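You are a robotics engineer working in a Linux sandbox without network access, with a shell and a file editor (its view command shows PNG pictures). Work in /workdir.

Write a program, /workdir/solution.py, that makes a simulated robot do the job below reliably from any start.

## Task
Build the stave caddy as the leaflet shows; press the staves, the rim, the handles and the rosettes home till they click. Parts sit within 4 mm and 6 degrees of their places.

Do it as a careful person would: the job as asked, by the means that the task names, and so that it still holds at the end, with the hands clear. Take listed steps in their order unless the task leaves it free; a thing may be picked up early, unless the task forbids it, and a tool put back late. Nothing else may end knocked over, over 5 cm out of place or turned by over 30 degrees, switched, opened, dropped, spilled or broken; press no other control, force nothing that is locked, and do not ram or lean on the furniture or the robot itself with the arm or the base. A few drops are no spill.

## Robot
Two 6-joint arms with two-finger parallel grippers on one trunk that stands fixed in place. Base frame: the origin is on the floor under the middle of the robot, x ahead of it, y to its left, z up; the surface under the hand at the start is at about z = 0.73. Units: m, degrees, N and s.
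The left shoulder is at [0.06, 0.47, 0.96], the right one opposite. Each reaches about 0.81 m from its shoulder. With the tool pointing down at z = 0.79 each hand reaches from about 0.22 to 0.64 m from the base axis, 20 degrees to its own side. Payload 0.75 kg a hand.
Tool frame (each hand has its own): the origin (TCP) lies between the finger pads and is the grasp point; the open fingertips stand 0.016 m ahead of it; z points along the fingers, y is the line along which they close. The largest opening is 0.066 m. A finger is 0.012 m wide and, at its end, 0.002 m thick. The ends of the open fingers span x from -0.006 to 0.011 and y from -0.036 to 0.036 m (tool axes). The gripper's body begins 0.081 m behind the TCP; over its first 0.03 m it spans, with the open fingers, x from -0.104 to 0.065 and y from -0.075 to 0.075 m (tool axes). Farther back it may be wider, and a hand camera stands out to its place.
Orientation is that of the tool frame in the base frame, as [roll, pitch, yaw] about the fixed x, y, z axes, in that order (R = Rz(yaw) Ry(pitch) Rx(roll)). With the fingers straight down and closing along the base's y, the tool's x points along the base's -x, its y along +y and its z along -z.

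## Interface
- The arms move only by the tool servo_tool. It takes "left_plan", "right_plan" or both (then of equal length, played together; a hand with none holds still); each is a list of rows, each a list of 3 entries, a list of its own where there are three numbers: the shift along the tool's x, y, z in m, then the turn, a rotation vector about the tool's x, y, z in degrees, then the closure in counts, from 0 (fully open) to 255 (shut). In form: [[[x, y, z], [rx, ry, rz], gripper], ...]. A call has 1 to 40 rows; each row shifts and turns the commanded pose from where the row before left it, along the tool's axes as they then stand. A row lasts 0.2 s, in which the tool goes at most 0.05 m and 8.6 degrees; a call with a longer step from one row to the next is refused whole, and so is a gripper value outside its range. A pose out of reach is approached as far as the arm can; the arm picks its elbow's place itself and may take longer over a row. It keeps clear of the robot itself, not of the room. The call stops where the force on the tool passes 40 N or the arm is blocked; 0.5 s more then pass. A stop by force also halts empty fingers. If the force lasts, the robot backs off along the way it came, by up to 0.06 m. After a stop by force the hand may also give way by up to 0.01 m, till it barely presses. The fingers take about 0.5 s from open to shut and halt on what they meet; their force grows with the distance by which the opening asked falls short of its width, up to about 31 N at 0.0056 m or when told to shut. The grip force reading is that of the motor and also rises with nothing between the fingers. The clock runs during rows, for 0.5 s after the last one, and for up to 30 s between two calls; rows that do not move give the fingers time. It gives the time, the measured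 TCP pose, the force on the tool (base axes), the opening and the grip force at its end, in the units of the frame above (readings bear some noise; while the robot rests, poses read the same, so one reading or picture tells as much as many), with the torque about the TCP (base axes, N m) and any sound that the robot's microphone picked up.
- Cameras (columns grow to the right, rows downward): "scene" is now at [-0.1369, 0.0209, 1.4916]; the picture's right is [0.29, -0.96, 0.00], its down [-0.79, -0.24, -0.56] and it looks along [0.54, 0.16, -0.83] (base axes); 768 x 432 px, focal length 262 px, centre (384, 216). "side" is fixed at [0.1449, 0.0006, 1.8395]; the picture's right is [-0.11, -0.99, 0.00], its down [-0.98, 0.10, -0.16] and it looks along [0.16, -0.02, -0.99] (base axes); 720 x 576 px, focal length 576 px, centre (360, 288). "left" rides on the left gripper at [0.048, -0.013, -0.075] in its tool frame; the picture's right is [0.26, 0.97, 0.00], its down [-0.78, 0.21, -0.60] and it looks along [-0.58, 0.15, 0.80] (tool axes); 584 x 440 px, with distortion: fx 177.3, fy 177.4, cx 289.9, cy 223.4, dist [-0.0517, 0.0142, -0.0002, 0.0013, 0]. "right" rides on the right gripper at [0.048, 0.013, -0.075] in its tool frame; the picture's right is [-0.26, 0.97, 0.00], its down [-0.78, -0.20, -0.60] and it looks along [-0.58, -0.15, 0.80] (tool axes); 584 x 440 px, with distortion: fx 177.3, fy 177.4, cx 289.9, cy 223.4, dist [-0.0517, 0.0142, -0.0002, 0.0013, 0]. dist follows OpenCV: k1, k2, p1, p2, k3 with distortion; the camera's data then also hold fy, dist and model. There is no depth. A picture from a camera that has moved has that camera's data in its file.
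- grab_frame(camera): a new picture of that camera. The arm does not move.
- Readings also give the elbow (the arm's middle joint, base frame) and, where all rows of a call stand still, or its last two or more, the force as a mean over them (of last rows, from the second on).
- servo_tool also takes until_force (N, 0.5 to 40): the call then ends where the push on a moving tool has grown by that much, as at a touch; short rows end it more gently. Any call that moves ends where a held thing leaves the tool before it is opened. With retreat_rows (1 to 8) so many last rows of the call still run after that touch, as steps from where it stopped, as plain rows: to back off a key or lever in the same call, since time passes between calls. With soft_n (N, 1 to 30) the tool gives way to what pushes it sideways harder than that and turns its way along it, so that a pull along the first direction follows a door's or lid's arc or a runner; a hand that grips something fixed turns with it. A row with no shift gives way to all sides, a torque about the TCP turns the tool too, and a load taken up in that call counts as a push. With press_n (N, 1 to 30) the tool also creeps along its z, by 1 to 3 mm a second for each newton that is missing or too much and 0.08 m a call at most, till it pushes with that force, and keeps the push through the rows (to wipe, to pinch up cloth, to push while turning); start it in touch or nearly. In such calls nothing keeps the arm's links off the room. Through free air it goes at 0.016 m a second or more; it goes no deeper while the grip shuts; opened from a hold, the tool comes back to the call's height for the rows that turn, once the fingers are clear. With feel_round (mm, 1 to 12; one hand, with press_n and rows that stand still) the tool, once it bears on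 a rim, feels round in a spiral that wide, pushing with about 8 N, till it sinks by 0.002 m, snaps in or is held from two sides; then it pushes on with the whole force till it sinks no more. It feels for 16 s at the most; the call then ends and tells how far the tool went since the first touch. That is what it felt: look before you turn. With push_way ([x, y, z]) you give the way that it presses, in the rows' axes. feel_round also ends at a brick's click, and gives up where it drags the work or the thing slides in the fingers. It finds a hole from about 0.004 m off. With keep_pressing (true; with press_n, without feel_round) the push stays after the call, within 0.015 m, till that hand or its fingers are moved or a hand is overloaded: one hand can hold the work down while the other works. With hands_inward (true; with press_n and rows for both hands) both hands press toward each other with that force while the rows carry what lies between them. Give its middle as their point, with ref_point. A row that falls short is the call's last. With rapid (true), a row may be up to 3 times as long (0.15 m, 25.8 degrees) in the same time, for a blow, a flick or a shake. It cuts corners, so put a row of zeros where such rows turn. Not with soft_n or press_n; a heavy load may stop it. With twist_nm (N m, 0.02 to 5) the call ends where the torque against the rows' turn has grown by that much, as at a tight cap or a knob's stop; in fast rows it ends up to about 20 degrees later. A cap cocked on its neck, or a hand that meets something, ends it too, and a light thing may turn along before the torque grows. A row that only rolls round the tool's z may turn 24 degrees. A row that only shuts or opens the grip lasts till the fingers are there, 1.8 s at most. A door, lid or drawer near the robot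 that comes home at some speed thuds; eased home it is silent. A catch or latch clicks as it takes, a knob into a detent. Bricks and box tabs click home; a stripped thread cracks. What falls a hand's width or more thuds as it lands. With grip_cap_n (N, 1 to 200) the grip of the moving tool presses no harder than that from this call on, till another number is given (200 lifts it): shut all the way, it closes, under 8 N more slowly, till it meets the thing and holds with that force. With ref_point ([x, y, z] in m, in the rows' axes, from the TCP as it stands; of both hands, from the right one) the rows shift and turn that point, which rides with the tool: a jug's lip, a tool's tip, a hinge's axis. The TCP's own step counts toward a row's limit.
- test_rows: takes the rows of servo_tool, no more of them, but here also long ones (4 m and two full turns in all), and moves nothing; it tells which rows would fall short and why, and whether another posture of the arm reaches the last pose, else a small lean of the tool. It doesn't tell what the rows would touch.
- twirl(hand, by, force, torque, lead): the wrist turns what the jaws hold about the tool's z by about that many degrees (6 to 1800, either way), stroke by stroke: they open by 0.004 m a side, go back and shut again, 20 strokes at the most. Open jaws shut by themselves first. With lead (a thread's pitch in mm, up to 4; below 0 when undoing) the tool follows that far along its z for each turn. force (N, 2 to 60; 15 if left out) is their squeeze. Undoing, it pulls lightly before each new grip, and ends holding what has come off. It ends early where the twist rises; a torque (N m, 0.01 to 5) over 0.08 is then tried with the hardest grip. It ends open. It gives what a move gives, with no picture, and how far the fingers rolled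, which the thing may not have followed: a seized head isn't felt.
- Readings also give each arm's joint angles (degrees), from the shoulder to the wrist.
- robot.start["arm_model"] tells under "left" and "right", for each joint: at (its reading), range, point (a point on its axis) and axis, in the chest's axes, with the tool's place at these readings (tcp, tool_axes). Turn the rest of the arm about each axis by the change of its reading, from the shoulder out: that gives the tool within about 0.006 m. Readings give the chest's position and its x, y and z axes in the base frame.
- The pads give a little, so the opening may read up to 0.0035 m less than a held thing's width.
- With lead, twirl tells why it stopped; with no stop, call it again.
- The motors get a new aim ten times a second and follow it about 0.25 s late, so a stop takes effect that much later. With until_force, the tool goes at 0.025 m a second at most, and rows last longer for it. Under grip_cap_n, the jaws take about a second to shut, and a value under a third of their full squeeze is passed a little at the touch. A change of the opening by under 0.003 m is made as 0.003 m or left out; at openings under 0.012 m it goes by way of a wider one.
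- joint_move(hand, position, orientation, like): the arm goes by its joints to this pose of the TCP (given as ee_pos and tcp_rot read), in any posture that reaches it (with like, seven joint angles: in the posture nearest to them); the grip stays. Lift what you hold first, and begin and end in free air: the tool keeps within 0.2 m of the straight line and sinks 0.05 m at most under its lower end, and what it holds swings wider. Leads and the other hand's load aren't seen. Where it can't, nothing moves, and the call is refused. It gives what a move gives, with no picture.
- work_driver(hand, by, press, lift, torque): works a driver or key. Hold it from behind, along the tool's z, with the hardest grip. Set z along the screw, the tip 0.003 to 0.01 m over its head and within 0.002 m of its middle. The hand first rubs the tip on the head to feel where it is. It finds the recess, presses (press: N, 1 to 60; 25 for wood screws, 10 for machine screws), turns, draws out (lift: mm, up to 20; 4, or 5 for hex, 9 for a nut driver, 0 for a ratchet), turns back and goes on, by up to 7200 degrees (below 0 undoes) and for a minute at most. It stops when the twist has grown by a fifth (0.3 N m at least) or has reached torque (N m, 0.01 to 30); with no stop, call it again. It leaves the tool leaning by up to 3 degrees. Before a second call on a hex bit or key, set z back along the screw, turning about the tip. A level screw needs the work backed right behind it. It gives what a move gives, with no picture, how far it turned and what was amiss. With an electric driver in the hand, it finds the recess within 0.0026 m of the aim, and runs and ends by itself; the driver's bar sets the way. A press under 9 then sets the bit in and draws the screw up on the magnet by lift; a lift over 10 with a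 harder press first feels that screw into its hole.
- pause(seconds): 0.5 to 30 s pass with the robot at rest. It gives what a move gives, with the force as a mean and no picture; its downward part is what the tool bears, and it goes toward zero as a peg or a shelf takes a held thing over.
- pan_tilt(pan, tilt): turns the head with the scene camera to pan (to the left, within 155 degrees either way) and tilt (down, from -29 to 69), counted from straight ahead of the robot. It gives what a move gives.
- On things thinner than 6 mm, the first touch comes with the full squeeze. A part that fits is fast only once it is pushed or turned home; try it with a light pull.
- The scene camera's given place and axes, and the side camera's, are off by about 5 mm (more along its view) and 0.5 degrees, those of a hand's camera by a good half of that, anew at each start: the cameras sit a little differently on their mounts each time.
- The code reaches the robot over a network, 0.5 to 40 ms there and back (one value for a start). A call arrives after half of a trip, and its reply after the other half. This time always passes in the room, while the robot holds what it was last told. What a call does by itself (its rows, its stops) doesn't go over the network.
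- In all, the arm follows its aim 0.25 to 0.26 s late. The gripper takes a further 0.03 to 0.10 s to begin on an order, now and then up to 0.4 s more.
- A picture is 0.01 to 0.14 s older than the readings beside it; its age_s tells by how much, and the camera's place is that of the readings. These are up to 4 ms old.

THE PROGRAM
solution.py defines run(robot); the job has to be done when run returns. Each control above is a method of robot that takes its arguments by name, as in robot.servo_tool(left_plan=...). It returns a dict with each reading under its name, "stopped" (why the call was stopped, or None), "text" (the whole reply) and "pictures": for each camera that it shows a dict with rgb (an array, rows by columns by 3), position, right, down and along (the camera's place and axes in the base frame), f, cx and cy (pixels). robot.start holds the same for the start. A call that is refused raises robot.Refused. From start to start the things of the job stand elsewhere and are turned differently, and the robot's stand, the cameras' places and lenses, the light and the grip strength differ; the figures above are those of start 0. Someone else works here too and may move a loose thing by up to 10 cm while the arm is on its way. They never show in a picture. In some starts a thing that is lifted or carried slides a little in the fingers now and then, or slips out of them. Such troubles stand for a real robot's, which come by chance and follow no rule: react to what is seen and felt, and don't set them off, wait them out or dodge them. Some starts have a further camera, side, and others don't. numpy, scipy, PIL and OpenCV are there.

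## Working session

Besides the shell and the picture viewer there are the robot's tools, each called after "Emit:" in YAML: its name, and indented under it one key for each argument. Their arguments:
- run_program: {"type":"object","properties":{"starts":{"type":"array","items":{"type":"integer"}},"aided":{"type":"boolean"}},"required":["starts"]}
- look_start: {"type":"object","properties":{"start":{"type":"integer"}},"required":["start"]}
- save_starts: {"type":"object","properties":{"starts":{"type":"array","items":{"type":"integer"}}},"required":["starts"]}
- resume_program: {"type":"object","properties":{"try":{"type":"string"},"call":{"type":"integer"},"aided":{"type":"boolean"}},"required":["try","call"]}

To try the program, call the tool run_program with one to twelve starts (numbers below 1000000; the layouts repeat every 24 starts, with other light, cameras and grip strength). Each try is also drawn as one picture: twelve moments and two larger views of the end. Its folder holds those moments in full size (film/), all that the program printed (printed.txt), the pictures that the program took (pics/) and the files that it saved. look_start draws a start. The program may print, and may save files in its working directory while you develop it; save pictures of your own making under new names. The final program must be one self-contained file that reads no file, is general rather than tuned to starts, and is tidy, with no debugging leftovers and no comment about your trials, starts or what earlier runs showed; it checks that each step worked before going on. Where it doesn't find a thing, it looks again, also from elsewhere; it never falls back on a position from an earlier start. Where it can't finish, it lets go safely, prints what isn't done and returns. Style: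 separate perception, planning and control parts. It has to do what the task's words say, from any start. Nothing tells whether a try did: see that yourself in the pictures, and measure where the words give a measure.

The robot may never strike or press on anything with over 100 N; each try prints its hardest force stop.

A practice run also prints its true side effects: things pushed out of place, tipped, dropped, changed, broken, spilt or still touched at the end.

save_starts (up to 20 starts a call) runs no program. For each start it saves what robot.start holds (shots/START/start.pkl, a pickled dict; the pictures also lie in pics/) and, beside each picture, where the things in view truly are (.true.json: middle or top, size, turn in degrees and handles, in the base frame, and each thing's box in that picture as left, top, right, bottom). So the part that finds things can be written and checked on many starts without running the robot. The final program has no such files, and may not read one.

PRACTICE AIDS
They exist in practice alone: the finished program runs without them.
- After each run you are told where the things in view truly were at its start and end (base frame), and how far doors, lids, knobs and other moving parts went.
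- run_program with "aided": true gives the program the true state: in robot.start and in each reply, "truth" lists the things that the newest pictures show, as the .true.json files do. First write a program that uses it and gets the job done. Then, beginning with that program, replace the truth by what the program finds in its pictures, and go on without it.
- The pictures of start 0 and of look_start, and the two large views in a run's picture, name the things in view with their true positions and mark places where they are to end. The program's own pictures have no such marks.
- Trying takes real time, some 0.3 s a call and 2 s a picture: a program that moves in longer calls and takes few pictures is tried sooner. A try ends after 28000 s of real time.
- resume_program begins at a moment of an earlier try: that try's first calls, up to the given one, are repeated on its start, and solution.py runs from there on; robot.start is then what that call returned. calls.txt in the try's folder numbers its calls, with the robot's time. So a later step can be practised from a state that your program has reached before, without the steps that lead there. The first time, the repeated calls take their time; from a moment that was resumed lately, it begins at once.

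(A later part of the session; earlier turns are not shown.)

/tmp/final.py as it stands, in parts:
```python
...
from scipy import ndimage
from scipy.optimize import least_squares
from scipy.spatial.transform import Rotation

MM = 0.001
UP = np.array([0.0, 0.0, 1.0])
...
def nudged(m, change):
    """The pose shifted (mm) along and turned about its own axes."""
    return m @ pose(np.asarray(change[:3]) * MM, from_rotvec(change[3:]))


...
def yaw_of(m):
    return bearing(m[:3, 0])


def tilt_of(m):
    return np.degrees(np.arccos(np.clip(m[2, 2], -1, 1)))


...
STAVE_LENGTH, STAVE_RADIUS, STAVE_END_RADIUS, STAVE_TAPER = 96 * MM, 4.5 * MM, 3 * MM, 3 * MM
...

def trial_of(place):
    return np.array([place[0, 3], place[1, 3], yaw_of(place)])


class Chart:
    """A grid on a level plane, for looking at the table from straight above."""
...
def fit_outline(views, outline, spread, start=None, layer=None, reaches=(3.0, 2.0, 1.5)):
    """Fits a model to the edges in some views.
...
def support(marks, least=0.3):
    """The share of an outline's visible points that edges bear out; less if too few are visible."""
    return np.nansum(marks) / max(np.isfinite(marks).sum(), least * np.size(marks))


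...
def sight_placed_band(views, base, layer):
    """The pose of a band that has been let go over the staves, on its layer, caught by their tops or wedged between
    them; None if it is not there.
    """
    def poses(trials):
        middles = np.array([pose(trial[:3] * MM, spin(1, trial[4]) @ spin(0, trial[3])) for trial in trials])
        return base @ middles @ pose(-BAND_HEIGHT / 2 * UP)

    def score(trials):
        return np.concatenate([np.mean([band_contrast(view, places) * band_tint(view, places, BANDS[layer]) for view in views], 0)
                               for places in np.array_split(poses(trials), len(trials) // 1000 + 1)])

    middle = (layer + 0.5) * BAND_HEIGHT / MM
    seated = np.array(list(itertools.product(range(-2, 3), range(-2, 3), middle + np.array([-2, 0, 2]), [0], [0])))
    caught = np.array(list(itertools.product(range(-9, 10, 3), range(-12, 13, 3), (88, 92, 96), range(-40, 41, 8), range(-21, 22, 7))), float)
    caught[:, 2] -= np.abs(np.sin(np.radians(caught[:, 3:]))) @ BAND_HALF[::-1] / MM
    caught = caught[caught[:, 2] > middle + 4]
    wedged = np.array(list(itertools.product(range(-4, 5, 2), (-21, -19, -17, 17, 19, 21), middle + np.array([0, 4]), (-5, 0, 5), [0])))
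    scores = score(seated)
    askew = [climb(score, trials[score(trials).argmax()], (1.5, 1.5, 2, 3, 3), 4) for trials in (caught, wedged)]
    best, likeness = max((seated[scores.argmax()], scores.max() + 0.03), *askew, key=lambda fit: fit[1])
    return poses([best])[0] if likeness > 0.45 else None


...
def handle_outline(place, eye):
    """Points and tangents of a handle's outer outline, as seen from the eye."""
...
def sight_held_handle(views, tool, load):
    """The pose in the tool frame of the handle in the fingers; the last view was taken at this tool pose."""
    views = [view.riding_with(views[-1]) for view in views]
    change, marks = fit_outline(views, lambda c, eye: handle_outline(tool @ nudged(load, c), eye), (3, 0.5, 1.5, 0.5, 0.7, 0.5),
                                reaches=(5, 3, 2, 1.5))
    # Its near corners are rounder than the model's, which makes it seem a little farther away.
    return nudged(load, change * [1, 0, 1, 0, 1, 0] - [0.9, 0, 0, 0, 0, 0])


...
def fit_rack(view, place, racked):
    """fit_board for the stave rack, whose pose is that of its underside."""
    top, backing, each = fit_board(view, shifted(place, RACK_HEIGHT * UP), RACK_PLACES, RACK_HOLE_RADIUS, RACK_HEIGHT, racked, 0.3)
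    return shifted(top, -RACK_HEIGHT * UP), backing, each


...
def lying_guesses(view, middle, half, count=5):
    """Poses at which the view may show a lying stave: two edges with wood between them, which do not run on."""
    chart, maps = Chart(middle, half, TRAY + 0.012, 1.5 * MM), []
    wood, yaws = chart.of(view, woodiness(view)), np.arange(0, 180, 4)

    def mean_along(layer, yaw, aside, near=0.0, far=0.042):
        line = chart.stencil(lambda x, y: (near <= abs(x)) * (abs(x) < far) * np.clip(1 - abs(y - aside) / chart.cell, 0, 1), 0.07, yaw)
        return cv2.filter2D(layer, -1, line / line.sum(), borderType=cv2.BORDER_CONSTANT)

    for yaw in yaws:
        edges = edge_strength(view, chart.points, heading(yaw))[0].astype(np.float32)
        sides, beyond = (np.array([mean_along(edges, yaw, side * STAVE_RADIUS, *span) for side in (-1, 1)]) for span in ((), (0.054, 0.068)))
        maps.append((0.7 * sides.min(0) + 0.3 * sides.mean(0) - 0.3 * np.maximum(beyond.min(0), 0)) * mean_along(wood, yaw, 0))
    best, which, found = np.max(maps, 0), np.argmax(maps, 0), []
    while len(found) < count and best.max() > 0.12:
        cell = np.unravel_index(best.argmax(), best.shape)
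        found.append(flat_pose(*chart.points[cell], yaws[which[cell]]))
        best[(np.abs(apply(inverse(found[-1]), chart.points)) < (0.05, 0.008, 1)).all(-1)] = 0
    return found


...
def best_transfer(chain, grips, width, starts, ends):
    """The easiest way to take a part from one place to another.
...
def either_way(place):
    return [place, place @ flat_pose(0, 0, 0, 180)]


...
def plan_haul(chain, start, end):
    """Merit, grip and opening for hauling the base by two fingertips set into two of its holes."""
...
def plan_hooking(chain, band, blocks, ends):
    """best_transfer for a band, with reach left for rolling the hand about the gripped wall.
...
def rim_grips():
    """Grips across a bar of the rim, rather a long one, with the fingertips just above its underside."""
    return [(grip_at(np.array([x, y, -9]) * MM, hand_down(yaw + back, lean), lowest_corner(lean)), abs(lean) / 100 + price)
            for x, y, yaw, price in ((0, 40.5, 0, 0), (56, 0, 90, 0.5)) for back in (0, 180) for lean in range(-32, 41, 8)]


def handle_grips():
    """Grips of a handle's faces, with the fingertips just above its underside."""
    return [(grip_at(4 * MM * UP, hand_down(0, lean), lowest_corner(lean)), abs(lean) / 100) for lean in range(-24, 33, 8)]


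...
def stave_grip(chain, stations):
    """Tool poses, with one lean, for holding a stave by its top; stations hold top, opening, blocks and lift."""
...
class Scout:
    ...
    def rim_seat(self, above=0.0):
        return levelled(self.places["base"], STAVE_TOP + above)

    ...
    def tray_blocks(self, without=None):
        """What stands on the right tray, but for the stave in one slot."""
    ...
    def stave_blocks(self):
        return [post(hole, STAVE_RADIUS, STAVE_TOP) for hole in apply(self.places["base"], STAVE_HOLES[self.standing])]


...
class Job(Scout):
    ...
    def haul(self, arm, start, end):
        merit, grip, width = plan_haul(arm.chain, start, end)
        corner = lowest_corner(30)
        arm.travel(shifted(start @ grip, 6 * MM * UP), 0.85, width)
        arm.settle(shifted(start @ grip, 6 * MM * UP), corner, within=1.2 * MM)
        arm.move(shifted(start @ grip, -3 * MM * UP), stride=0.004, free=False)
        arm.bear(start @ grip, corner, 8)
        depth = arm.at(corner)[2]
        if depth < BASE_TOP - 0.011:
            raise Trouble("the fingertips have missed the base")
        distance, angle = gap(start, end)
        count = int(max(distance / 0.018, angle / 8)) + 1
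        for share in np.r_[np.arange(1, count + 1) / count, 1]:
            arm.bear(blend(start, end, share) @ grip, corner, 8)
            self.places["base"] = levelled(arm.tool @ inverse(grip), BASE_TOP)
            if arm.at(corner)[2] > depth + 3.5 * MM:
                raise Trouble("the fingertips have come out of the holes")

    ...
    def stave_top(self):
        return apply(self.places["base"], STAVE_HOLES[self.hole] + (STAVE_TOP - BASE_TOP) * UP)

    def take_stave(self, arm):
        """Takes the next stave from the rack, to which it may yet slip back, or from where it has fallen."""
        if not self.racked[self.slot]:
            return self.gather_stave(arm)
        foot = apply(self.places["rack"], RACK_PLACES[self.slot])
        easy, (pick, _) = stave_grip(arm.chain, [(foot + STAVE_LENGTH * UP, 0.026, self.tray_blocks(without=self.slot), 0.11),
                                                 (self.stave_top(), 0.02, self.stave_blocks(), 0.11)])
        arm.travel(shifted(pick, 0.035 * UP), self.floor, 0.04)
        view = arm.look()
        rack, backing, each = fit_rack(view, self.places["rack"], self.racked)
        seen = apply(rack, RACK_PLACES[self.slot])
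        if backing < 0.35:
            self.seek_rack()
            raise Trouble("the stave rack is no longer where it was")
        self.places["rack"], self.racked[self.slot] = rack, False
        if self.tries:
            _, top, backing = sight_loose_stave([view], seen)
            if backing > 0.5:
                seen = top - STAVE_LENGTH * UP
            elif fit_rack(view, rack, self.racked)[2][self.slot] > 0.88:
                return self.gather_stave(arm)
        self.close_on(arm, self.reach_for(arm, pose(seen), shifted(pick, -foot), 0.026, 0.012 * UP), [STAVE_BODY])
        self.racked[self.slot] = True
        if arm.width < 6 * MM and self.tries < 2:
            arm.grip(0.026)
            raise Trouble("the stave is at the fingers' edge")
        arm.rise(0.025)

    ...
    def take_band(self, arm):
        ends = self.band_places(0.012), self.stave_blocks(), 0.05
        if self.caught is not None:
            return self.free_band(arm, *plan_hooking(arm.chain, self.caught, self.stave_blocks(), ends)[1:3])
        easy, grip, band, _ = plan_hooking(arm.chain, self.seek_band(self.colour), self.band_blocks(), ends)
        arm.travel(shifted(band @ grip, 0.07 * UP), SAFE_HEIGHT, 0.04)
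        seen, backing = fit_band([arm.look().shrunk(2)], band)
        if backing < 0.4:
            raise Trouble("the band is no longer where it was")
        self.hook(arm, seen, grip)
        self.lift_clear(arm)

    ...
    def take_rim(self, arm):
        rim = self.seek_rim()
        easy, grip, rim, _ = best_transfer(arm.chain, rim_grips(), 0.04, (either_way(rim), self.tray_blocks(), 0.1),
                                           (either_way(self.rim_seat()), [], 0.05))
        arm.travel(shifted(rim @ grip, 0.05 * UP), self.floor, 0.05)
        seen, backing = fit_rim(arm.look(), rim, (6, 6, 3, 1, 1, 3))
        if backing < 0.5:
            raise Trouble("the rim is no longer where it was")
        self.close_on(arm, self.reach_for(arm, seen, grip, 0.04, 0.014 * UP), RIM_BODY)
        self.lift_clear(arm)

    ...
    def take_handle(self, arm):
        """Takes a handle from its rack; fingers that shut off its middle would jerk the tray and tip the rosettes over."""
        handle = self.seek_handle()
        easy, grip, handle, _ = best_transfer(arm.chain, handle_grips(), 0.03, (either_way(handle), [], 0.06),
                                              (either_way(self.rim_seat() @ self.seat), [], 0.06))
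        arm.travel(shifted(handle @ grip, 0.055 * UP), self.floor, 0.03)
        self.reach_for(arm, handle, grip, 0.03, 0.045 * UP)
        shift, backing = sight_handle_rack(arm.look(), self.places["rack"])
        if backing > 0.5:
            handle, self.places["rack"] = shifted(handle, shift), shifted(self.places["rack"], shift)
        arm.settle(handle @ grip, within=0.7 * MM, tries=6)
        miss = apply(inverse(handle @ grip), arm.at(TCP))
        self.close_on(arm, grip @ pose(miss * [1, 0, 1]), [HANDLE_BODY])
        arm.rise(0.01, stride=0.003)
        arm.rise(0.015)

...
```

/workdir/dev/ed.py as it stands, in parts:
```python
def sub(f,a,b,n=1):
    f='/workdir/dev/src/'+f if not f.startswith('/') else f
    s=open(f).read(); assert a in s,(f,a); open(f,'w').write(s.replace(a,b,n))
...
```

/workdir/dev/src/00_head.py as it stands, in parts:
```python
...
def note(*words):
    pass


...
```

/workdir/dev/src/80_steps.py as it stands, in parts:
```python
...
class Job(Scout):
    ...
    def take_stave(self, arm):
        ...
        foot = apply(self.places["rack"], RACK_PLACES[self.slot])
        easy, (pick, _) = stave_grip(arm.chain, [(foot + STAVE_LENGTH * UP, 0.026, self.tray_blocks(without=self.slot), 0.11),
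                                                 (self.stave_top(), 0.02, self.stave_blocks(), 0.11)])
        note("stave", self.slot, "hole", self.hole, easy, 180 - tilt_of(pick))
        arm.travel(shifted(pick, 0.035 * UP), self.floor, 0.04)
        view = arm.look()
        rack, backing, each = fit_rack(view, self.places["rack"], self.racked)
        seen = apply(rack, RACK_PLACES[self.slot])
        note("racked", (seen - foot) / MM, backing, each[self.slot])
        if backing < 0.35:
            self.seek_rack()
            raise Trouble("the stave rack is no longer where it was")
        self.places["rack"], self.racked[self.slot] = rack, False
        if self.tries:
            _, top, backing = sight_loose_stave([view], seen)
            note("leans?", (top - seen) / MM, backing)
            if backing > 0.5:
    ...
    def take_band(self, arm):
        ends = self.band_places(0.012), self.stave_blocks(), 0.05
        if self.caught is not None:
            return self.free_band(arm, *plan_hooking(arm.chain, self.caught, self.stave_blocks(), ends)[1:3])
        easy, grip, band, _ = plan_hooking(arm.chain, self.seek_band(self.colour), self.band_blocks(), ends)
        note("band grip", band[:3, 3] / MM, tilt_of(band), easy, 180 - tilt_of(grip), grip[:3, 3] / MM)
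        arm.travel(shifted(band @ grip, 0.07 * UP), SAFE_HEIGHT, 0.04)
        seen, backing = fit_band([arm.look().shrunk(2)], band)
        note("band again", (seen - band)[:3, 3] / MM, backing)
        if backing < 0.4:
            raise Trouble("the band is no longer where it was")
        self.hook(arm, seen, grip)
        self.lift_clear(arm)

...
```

```bash
cd /workdir/dev; cp -r src src_079; cat ed.py; cat > /tmp/e.py <<'EOF'
from ed import *
sub("00_head.py", "from scipy.optimize import least_squares\n", "")
sub("40_edges.py", '''def trial_of(place):
    return np.array([place[0, 3], place[1, 3], yaw_of(place)])


''', "")
sub("47_handle.py", '''    change, marks = fit_outline(views, lambda c, eye: handle_outline(tool @ nudged(load, c), eye), (3, 0.5, 1.5, 0.5, 0.7, 0.5),
                                reaches=(5, 3, 2, 1.5))
    note("held handle", change, support(marks))
''', '''    change, _ = fit_outline(views, lambda c, eye: handle_outline(tool @ nudged(load, c), eye), (3, 0.5, 1.5, 0.5, 0.7, 0.5),
                            reaches=(5, 3, 2, 1.5))
    note("held handle", change, support(_))
''')
sub("80_steps.py", '''        merit, grip, width = plan_haul(arm.chain, start, end)
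        note("haul", arm.name, width, merit, tilt_of(grip))''', '''        _, grip, width = plan_haul(arm.chain, start, end)
        note("haul", arm.name, width, _, tilt_of(grip))''')
sub("80_steps.py", '''        easy, (pick, _) = stave_grip(arm.chain, [(foot + STAVE_LENGTH * UP, 0.026, self.tray_blocks(without=self.slot), 0.11),
                                                 (self.stave_top(), 0.02, self.stave_blocks(), 0.11)])
        note("stave", self.slot, "hole", self.hole, easy, 180 - tilt_of(pick))''', '''        _, (pick, _) = stave_grip(arm.chain, [(foot + STAVE_LENGTH * UP, 0.026, self.tray_blocks(without=self.slot), 0.11),
                                              (self.stave_top(), 0.02, self.stave_blocks(), 0.11)])
        note("stave", self.slot, "hole", self.hole, 180 - tilt_of(pick))''')
sub("80_steps.py", "rack, backing, each = fit_rack(view, self.places[\"rack\"], self.racked)", "rack, backing, _ = fit_rack(view, self.places[\"rack\"], self.racked)")
sub("80_steps.py", "backing, each[self.slot])", "backing, _[self.slot])")
sub("80_steps.py", "easy, grip, band, _ = plan_hooking(arm.chain, self.seek_band", "_, grip, band, _ = plan_hooking(arm.chain, self.seek_band")
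sub("80_steps.py", "tilt_of(band), easy, 180", "tilt_of(band), 180")
sub("82_top.py", '''        easy, grip, rim, _ = best_transfer(arm.chain, rim_grips(), 0.04, (either_way(rim), self.tray_blocks(), 0.1),
                                           (either_way(self.rim_seat()), [], 0.05))
        note("rim grip", rim[:3, 3] / MM, easy, ''', '''        _, grip, rim, _ = best_transfer(arm.chain, rim_grips(), 0.04, (either_way(rim), self.tray_blocks(), 0.1),
                                        (either_way(self.rim_seat()), [], 0.05))
        note("rim grip", rim[:3, 3] / MM, ''')
sub("82_top.py", '''        easy, grip, handle, _ = best_transfer(arm.chain, handle_grips(), 0.03, (either_way(handle), [], 0.06),
                                              (either_way(self.rim_seat() @ self.seat), [], 0.06))
        note("handle grip", easy, ''', '''        _, grip, handle, _ = best_transfer(arm.chain, handle_grips(), 0.03, (either_way(handle), [], 0.06),
                                           (either_way(self.rim_seat() @ self.seat), [], 0.06))
        note("handle grip", ''')
sub("44_bands.py", '''    caught = np.array(list(itertools.product(range(-9, 10, 3), range(-12, 13, 3), (88, 92, 96), range(-40, 41, 8), range(-21, 22, 7))), float)
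''', '''    caught = np.array(list(itertools.product(range(-9, 10, 3), range(-12, 13, 3), (88, 92, 96), range(-40, 41, 8),
                                             range(-21, 22, 7))), float)
''')
sub("49_fallen.py", '''        sides, beyond = (np.array([mean_along(edges, yaw, side * STAVE_RADIUS, *span) for side in (-1, 1)]) for span in ((), (0.054, 0.068)))
''', '''        sides, beyond = (np.array([mean_along(edges, yaw, side * STAVE_RADIUS, *span) for side in (-1, 1)])
                         for span in ((), (0.054, 0.068)))
''')
EOF
./py /tmp/e.py; python final.py /tmp/final.py; for r in /workdir/runs/079_*; do echo $r $(grep -c TROUBLE $r/log.txt) $(wc -l < $r/calls.txt); grep TROUBLE $r/log.txt | cut -c1-120 | sed 's/^/    /'; done
```

```text
def sub(f,a,b,n=1):
    f='/workdir/dev/src/'+f if not f.startswith('/') else f
    s=open(f).read(); assert a in s,(f,a); open(f,'w').write(s.replace(a,b,n))
def between(f,a,b,new):
    f='/workdir/dev/src/'+f if not f.startswith('/') else f
    s=open(f).read(); i=s.index(a); j=s.index(b,i+1) if b else len(s); open(f,'w').write(s[:i]+new+s[j:])
undefined: []
unused global _
3026 lines
/workdir/runs/079_start120 4 802
    [425] TROUBLE the fingers pinch the band
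    [453] TROUBLE the band does not hang right in the fingers
    [503] TROUBLE the fingers pinch the band
    [594] TROUBLE the fingers pinch the band
/workdir/runs/079_start121 3 842
    [156] TROUBLE the stave rack is no longer where it was
    [422] TROUBLE the right arm was stopped: stopped in row 9 (right hand): the held thing left the tool; the commanded pose
    [536] TROUBLE the fingers pinch the band
/workdir/runs/079_start122 2 703
    [501] TROUBLE the fingers pinch the band
    [614] TROUBLE it has missed its hole
/workdir/runs/079_start123 7 914
    [440] TROUBLE the band does not hang right in the fingers
    [496] TROUBLE the band does not hang right in the fingers
    [547] TROUBLE the fingers pinch the band
    [574] TROUBLE the fingers pinch the band
    [599] TROUBLE the fingers pinch the band
    [627] TROUBLE the fingers pinch the band
    [655] TROUBLE the fingers pinch the band
/workdir/runs/079_start124 2 774
    [495] TROUBLE the left arm was stopped: stopped in row 16 (left hand): the held thing left the tool; the commanded pose 
    [529] TROUBLE the left arm was stopped: stopped in row 2 (left hand): the held thing left the tool; the commanded pose i
/workdir/runs/079_start125 1 657
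    [62] TROUBLE the fingertips have come out of the holes
/workdir/runs/079_start126 4 798
    [449] TROUBLE the fingers pinch the band
    [475] TROUBLE the band does not hang right in the fingers
    [496] TROUBLE the fingers pinch the band
    [582] TROUBLE the band does not hang right in the fingers
/workdir/runs/079_start127 4 767
    [285] TROUBLE it has missed its hole
    [421] TROUBLE the fingers pinch the band
    [474] TROUBLE the band does not hang right in the fingers
    [631] TROUBLE it has missed its hole
/workdir/runs/079_start128 6 833
    [75] TROUBLE the pad is no longer where it was
    [678] TROUBLE it has missed its hole
    [698] TROUBLE it has missed its hole
    [716] TROUBLE it has missed its hole
    [735] TROUBLE it has missed its hole
    [786] TROUBLE it has missed its hole
/workdir/runs/079_start129 7 910
    [446] TROUBLE the fingers pinch the band
    [535] TROUBLE the band does not hang right in the fingers
    [558] TROUBLE the fingers pinch the band
    [582] TROUBLE the fingers pinch the band
    [778] TROUBLE it has missed its hole
    [798] TROUBLE it has missed its hole
    [819] TROUBLE it has missed its hole
/workdir/runs/079_start130 6 813
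    [426] TROUBLE the band is no longer where it was
    [703] TROUBLE the right arm was stopped: stopped in row 7 (right hand): the held thing left the tool; the commanded pose
    [716] TROUBLE the fingers have met something
    [727] TROUBLE the fingers have met something
    [740] TROUBLE the fingers have met something
    [752] TROUBLE the fingers have met something
/workdir/runs/079_start131 4 892
    [473] TROUBLE the fingers pinch the band
    [552] TROUBLE the band does not hang right in the fingers
    [573] TROUBLE the left arm was stopped: stopped in row 5 (left hand): the held thing left the tool; the commanded pose i
    [639] TROUBLE the fingers pinch the band
```

```bash
cd /workdir/dev; grep -n "^[A-Za-z_, ]*\b_\b.*=" /tmp/final.py | grep -v "^[0-9]*: " | head; grep -n "^[A-Z].* for _ in" /tmp/final.py; sed -n '/\[69[0-9]\]/,/\[77[0-9]\]/p' /workdir/runs/079_start130/log.txt | cut -c1-200 | head -60
```

```text
1289:PETAL_MIDDLES = np.array([spin(2, turn) @ PETAL_MIDDLE for turn in range(0, 360, 60) for _ in range(9)])
[691] tapped True True
[691] checkpoint rosette
[695] rosette [ 567.14 -363.2   738.28] 0.0 0.0 0.809
[695] rosette grip 0.985 0.0 0.0
[697] rosette again [-0.31  0.09  0.  ] 0.0 0.734
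[700] reached [0.9  0.77 0.55]
[701] closed 0.024
[703]    >> heard: thud | stopped in row 7 (right hand): the held thing left the tool; the commanded pose is now the measured one
[703] TROUBLE the right arm was stopped: stopped in row 7 (right hand): the held thing left the tool; the commanded pose is now the measured one
[706] checkpoint trouble
[706] RESYNC right [ 0.03 -0.16 -0.03 -0.11 -0.14  0.17  0.04 -0.19  0.07 -0.05  0.24  0.18]
[712] rosette [ 540.05 -335.07  738.  ] 52.0 -135.0 0.636
[712] rosette grip -0.737 16.0 36.0
[712] rosette move -0.707 0.0 [ 324.44 -247.86  738.49]
[714] rosette again [-1.5   0.75  0.  ] 52.0 0.352
[716] reached [ 9.1   2.92 -4.53]
[716] TROUBLE the fingers have met something
[719] checkpoint trouble
[723] rosette [ 539.69 -333.62  738.  ] 52.0 -135.0 0.661
[723] rosette grip -0.852 24.0 28.0
[723] rosette move -0.813 0.0 [ 324.44 -247.86  738.49]
[725] rosette again [2.25 1.12 0.  ] 52.0 0.659
[727] reached [-5.04 -6.37 -6.59]
[727] TROUBLE the fingers have met something
[730] checkpoint trouble
[734] rosette [ 541.21 -334.8   738.  ] 52.0 -135.0 0.63
[734] rosette grip -0.734 16.0 36.0
[734] rosette move -0.707 0.0 [ 324.44 -247.86  738.49]
[736] rosette again [-0.75  0.75  0.  ] 52.0 0.401
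[740] reached [ 7.6   2.42 -6.03]
[740] TROUBLE the fingers have met something
[743] checkpoint trouble
[747] rosette [ 542.02 -335.35  738.  ] 52.0 -141.0 0.628
[747] rosette grip -0.927 24.0 28.0
[747] rosette move -0.83 0.0 [ 324.44 -247.86  738.49]
[749] rosette again [3.  1.5 0. ] 52.0 0.675
[752] reached [-4.88 -7.43 -5.89]
[752] TROUBLE the fingers have met something
[755] checkpoint trouble
[759] rosette [ 541.79 -332.72  738.  ] 52.0 -102.0 0.588
[759] rosette grip 0.521 0.0 52.0
[761] rosette again [2.87 7.25 0.  ] 52.0 0.628
[766] reached [ 0.76  0.24 -0.31]
[767] closed 0.024
[770] caddy [ 0.71 -0.14 83.56] -0.178 [0.9]
```

```bash
cd /workdir/dev; for s in 128 129; do echo == $s; awk '/rim grip/{p=1} p' /workdir/runs/079_start$s/log.txt | grep -v "caddy\|CK\|checkpoint" | cut -c1-170 | head -75; done
```

```text
== 128
[553] rim grip [ 279.24 -145.27  749.7 ] 0.474 0.0 [56.   0.   7.6]
[555] rim again [ 0.46 -0.66  0.69] 0.185 0.989
[558] reached [ 0.26  0.64 -0.01]
[559] closed 0.023
[562] load [-0.08  1.01 -0.33  0.09 -0.15 -0.17] [0.86 0.86]
[567] land [-0.48  0.52  6.3 ] [-0.06  0.06 -3.91]
[571]    >> heard: snap
[571] press 2 [ 6.   0.8 -1.1 -8.4  7.6] [  9.5   0.7  -1.5 -12.7  13.9] 1
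[572] try -0.4 0 [-0.48  0.52  6.3 ] [-0.06  0.06 -3.91] [ -0.3   -0.82 -10.38] [1.3 1.2 5.7]
[576] rim on [0.12 0.07 0.5 ] 0.101 0.996 True
[578] handle? 0.833
[578] handle grip 0.976 0.0
[582] reached [-1.19 -0.25 -0.51]
[583] handle rack [-0.05 -0.09 -0.  ] 0.877
[586] centred [0.19 0.2  0.63]
[587] closed 0.007
[588] tray moved [ 0.09  0.04 -0.  ]
[591] tray moved [ 0.11 -0.15 -0.  ]
[596] held handle [-0.18 -0.84 -0.13 -0.84  3.28 -0.83] 0.42
[600] land [ 0.36 -0.71  2.17] [-0.3  -0.64 -4.25]
[605] press 3 [ 6.  -0.5 -0.9 -7.   9.5] [13.   0.1 -0.2 -8.  18. ] 0
[606] try -0.4 0 [ 0.36 -0.71  2.17] [-0.3  -0.64 -4.25] [-0.01  0.11 -7.88] [2.  1.4 2.9]
[618]    >> heard: snap
[618] press 2 [ 6.   1.7 -1.8 -1.4 10.7] [ 9.5  1.5 -1.1 -2.3 13.4] 1
[620] tapped True True
[622] handle? 0.0
[622] handle? 0.792
[622] handle grip 0.979 0.0
[625] reached [ 0.07  0.68 -1.15]
[626] handle rack [ 0.37  0.13 -0.  ] 0.895
[628] centred [ 0.08 -0.22  0.51]
[629] closed 0.007
[630] tray moved [ 0.07 -0.05 -0.  ]
[633] tray moved [-0.04  0.3  -0.  ]
[638] held handle [ 0.96 -0.67 -0.71  0.15 -1.79  0.24] 0.551
[642] land [ 0.18 -1.22  3.02] [-0.22  0.   -1.99]
[645]    >> heard: snap
[645] press 1 [  6.   -0.6   0.2 -10.3  10. ] [  6.   -0.6   0.2 -10.3  10. ] 1
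[646] try -0.4 0 [ 0.18 -1.22  3.02] [-0.22  0.   -1.99] [ -0.9   -0.09 -10.4 ] [-0.3  1.1 -2.1]
[652] rosette [ 404.07 -198.34  740.44] 0.0 0.0 0.754
[652] rosette grip 0.795 16.0 16.0
[654] rosette again [-0.82 -0.79  0.02] 0.0 0.608
[657] reached [ 0.4   0.07 -0.09]
[658] closed 0.024
[663] held rosette [  0.24   0.2    2.11  -1.77   0.31 -17.89   0.13] 0.759 0.03
[668] sounded [0.2  0.3  0.96] [-0.4 -3.1  6.7] [ 0.98 -0.17 -1.02]
[670] held rosette [ 0.06  0.03  0.6  -0.2   0.2  -0.08  0.09] 0.806 0.031
[670] again [-0.1   0.02  0.35]
[674] land [-0.39  0.08  4.94] [-0.12  0.13 -0.22]
[675] press 1 [ 6.  -0.2  0.1 -0.1 11.5] [ 6.  -0.2  0.1 -0.1 11.5] 0
[676] try -0.4 0 [-0.39  0.08  4.94] [-0.12  0.13 -0.22] [-1.   -0.55 -0.22] [-0.4 -1.3 -0.7]
[678] TROUBLE it has missed its hole
[684] held rosette [-0.07  0.08 -0.98 -0.7  -0.38 -0.68 -0.  ] 0.787 0.031
[687] sounded [1.25 0.24 0.35] [-0.1 -1.   6.2] [ 0.53 -0.02 -0.53]
[689] held rosette [-0.05  0.21 -0.25  0.14 -1.52  0.55 -0.22] 0.829 0.031
[689] again [-0.29  0.2  -0.06]
[694] land [0.59 0.76 6.38] [ 0.44  0.87 -0.4 ]
[695] press 1 [ 6.   0.1  0.1 -0.4  9.1] [ 6.   0.1  0.1 -0.4  9.1] 0
[696] try -0.4 0 [0.59 0.76 6.38] [ 0.44  0.87 -0.4 ] [-0.5  -0.35 -0.52] [-1.  -2.5 -0.1]
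[698] TROUBLE it has missed its hole
[704] held rosette [-0.15 -0.03 -1.13 -0.82 -0.22  0.05  0.05] 0.754 0.031
[707] sounded [-0.33  1.03  0.08] [1.6 1.7 9.2] [ 0.31 -0.02 -0.31]
[709] held rosette [ 0.06  0.15 -1.42  0.38 -0.51  0.32 -0.2 ] 0.821 0.031
[709] again [ 0.42  0.21 -0.83]
[712] land [-0.27  0.63  3.88] [-0.55  0.97 -0.2 ]
[713] press 1 [ 6.  -0.4  0.5 -0.4 10.9] [ 6.  -0.4  0.5 -0.4 10.9] 0
[714] try -1.9 0 [-0.27  0.63  3.88] [-0.55  0.97 -0.2 ] [-1.49 -1.69  0.09] [-1.4 -2.2 -1.7]
[716] TROUBLE it has missed its hole
[722] held rosette [-0.06 -0.   -1.29 -0.19 -0.14  0.06  0.  ] 0.795 0.031
[725] sounded [0.57 0.74 0.56] [ 0.1 -0.7  7.2] [ 0.69 -0.05 -0.69]
[727] held rosette [ 0.03 -0.02 -0.47 -0.23 -0.19  0.32 -0.01] 0.829 0.031
[727] again [ 0.15  0.08 -0.28]
[730] land [0.03 0.24 4.38] [-0.01  0.09 -0.59]
[732] press 2 [ 6.  -0.3 -0.1 -0.5  8.7] [ 9.5 -0.7  0.1 -0.4 12. ] 0
[733] try 1.1 0 [0.03 0.24 4.38] [-0.01  0.09 -0.59] [-1.23  0.15 -0.6 ] [ 0.  -1.5 -0.2]
== 129
[650] rim grip [ 435.66 -254.99  749.15] 0.936 0.0 [ 0.  40.5  7.6]
[652] rim again [-0.06  0.44 -0.08] 0.675 0.845
[656] reached [-0.2   0.25 -0.5 ]
[657] closed 0.022
[660] load [-0.47 -0.96 -0.83 -0.11  0.15  0.14] [0.84 0.83]
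[663] land [0.1  0.31 3.83] [-0.6   0.86 -2.66]
[669] press 4 [  6.   -0.3   1.  -10.5   4.7] [ 16.5  -0.9  -0.1 -13.5  18.1] 0
[670] try -0.4 0 [0.1  0.31 3.83] [-0.6   0.86 -2.66] [ -1.01   0.01 -13.34] [ 0.9  1.4 -0.7]
[674] rim on [-0.13  0.3   0.01] 0.256 0.935 False
[682]    >> heard: snap
[682] press 4 [6.  0.9 0.1 0.7 8.8] [16.5  0.7 -0.1  0.9 19.8] 1
[686] rim on [0.83 0.53 0.55] 0.086 0.95 True
[688] handle? 0.958
[688] handle grip 0.812 16.0
[691] reached [ 0.1  -0.76  0.18]
[692] handle rack [ 0.4   0.85 -0.  ] 0.738
[697] centred [ 0.19 -0.41  0.15]
[698] closed 0.007
[699] tray moved [ 0.31  0.06 -0.  ]
[702] tray moved [ 0.    0.25 -0.  ]
[707] held handle [ 1.82 -0.5   1.39  0.78 -0.84 -1.05] 0.399
[711] land [ 0.65 -0.73  4.75] [-0.27  1.06 -1.26]
[714]    >> heard: snap
[714] press 3 [ 6.  -0.7 -1.1 -5.7  4.1] [13.  -0.7 -1.  -8.6 15.9] 1
[715] try -0.4 0 [ 0.65 -0.73  4.75] [-0.27  1.06 -1.26] [-1.33 -1.53 -8.28] [-0.9 -1.2 -1.9]
[719] handle? 0.0
[719] handle? 0.833
[719] handle grip 0.987 0.0
[722] reached [-0.58 -0.37 -0.79]
[723] handle rack [-0.44  0.7  -0.  ] 0.833
[729] centred [ 0.47 -0.57  0.84]
[730] closed 0.007
[731] tray moved [-0.07  0.27 -0.  ]
[734] tray moved [-0.18  0.09 -0.  ]
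[739] held handle [ 1.22 -0.26 -0.16  1.34 -1.47  0.6 ] 0.342
[742] land [-0.46  0.06  3.66] [-0.98  0.21 -3.19]
[745]    >> heard: snap
[745] press 1 [  6.   -0.3   0.1 -10.2   9.4] [  6.   -0.3   0.1 -10.2   9.4] 1
[746] try -0.4 0 [-0.46  0.06  3.66] [-0.98  0.21 -3.19] [-0.83 -0.21 -9.89] [-0.6  0.1 -1.4]
[752] rosette [ 569.95 -325.56  739.95] 0.0 0.0 0.746
[752] rosette grip 0.991 0.0 0.0
[754] rosette again [-0.64  0.25  0.02] 0.0 0.684
[756] reached [1.47 0.24 0.97]
[757] closed 0.024
[762] held rosette [ -0.45   0.3    5.33   2.57  -9.62 -25.88  -0.23] 0.739 0.029
[766] sounded [-0.01  0.1   0.03] [0.7 1.2 8.5] [ 0.17  0.04 -0.29]
[768] held rosette [-0.03 -0.05  0.07 -1.08 -3.12 -1.12 -0.1 ] 0.769 0.03
[768] again [-0.74  0.17 -0.04]
[773] land [0.53 0.18 5.43] [ 0.4  -0.37 -0.58]
[775] press 2 [ 6.   0.4 -0.5 -0.6  8.9] [ 9.5  0.3 -0.7 -0.6 13.8] 0
[776] try -0.4 0 [0.53 0.18 5.43] [ 0.4  -0.37 -0.58] [-0.33 -1.2  -0.59] [-0.3 -0.4 -0.1]
[778] TROUBLE it has missed its hole
[784] held rosette [ 0.07  0.28  0.69 -3.06 -1.59  1.08 -0.25] 0.795 0.03
[787] sounded [ 0.19  0.53 -1.21] [2.3 2.4 9.6] [-0.35 -0.04  0.8 ]
[789] held rosette [ 0.05  0.04 -0.28  0.58 -2.38  0.34 -0.29] 0.808 0.03
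[789] again [-0.37 -0.06 -0.25]
[794] land [0.72 0.31 6.79] [-0.4   0.41 -0.45]
[795] press 1 [ 6.  -0.2  0.5 -0.4 10.3] [ 6.  -0.2  0.5 -0.4 10.3] 0
[796] try -0.4 0 [0.72 0.31 6.79] [-0.4   0.41 -0.45] [-0.67 -0.09  0.55] [-2.5 -2.2 -1.1]
[798] TROUBLE it has missed its hole
[804] held rosette [-0.05  0.01  0.61 -3.25  1.39  0.47 -0.12] 0.744 0.03
[809] sounded [ 0.25  0.18 -0.69] [0.1 0.1 6.3] [-0.15  0.    0.34]
[811] held rosette [ 0.08  0.09  0.04  0.05 -1.71  0.5  -0.28] 0.756 0.03
[811] again [-0.3   0.08 -0.03]
[815] land [0.35 0.28 3.87] [ 0.7   0.51 -0.52]
[816] press 1 [ 6.   0.9  0.5 -0.5 11.1] [ 6.   0.9  0.5 -0.5 11.1] 0
[817] try -1.9 0 [0.35 0.28 3.87] [ 0.7   0.51 -0.52] [ 0.48  0.27 -0.45] [ 2.2  1.6 -0.6]
[819] TROUBLE it has missed its hole
[825] held rosette [ 0.17  0.11  1.17  2.36 -2.14 -0.78 -0.34] 0.769 0.03
[830] sounded [ 1.03  0.06 -0.98] [0.2 1.1 6.9] [-0.28  0.02  0.59]
[832] held rosette [-0.4   0.17 -1.94 -3.44 -0.65  1.52 -0.3 ] 0.692 0.03
[832] again [ 0.12  1.12 -1.22]
[837] land [-0.52  0.24  6.54] [-0.08 -0.19 -1.65]
[841] press 3 [ 6.  -0.1 -0.5 -5.1  5.2] [13.   0.1 -0.7 -7.5 16.7] 0
[842] try 1.1 0 [-0.52  0.24  6.54] [-0.08 -0.19 -1.65] [ 0.72  0.06 -7.54] [2.7 2.9 0.2]
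```

```bash
cd /workdir/dev; python final.py; cp /workdir/solution.py /workdir/dev/tidy_080.py; grep -n "note\b\|checkpoint\|# dev\|open(" /workdir/solution.py | head
```

```text
undefined: []
unused global _
3026 lines
```

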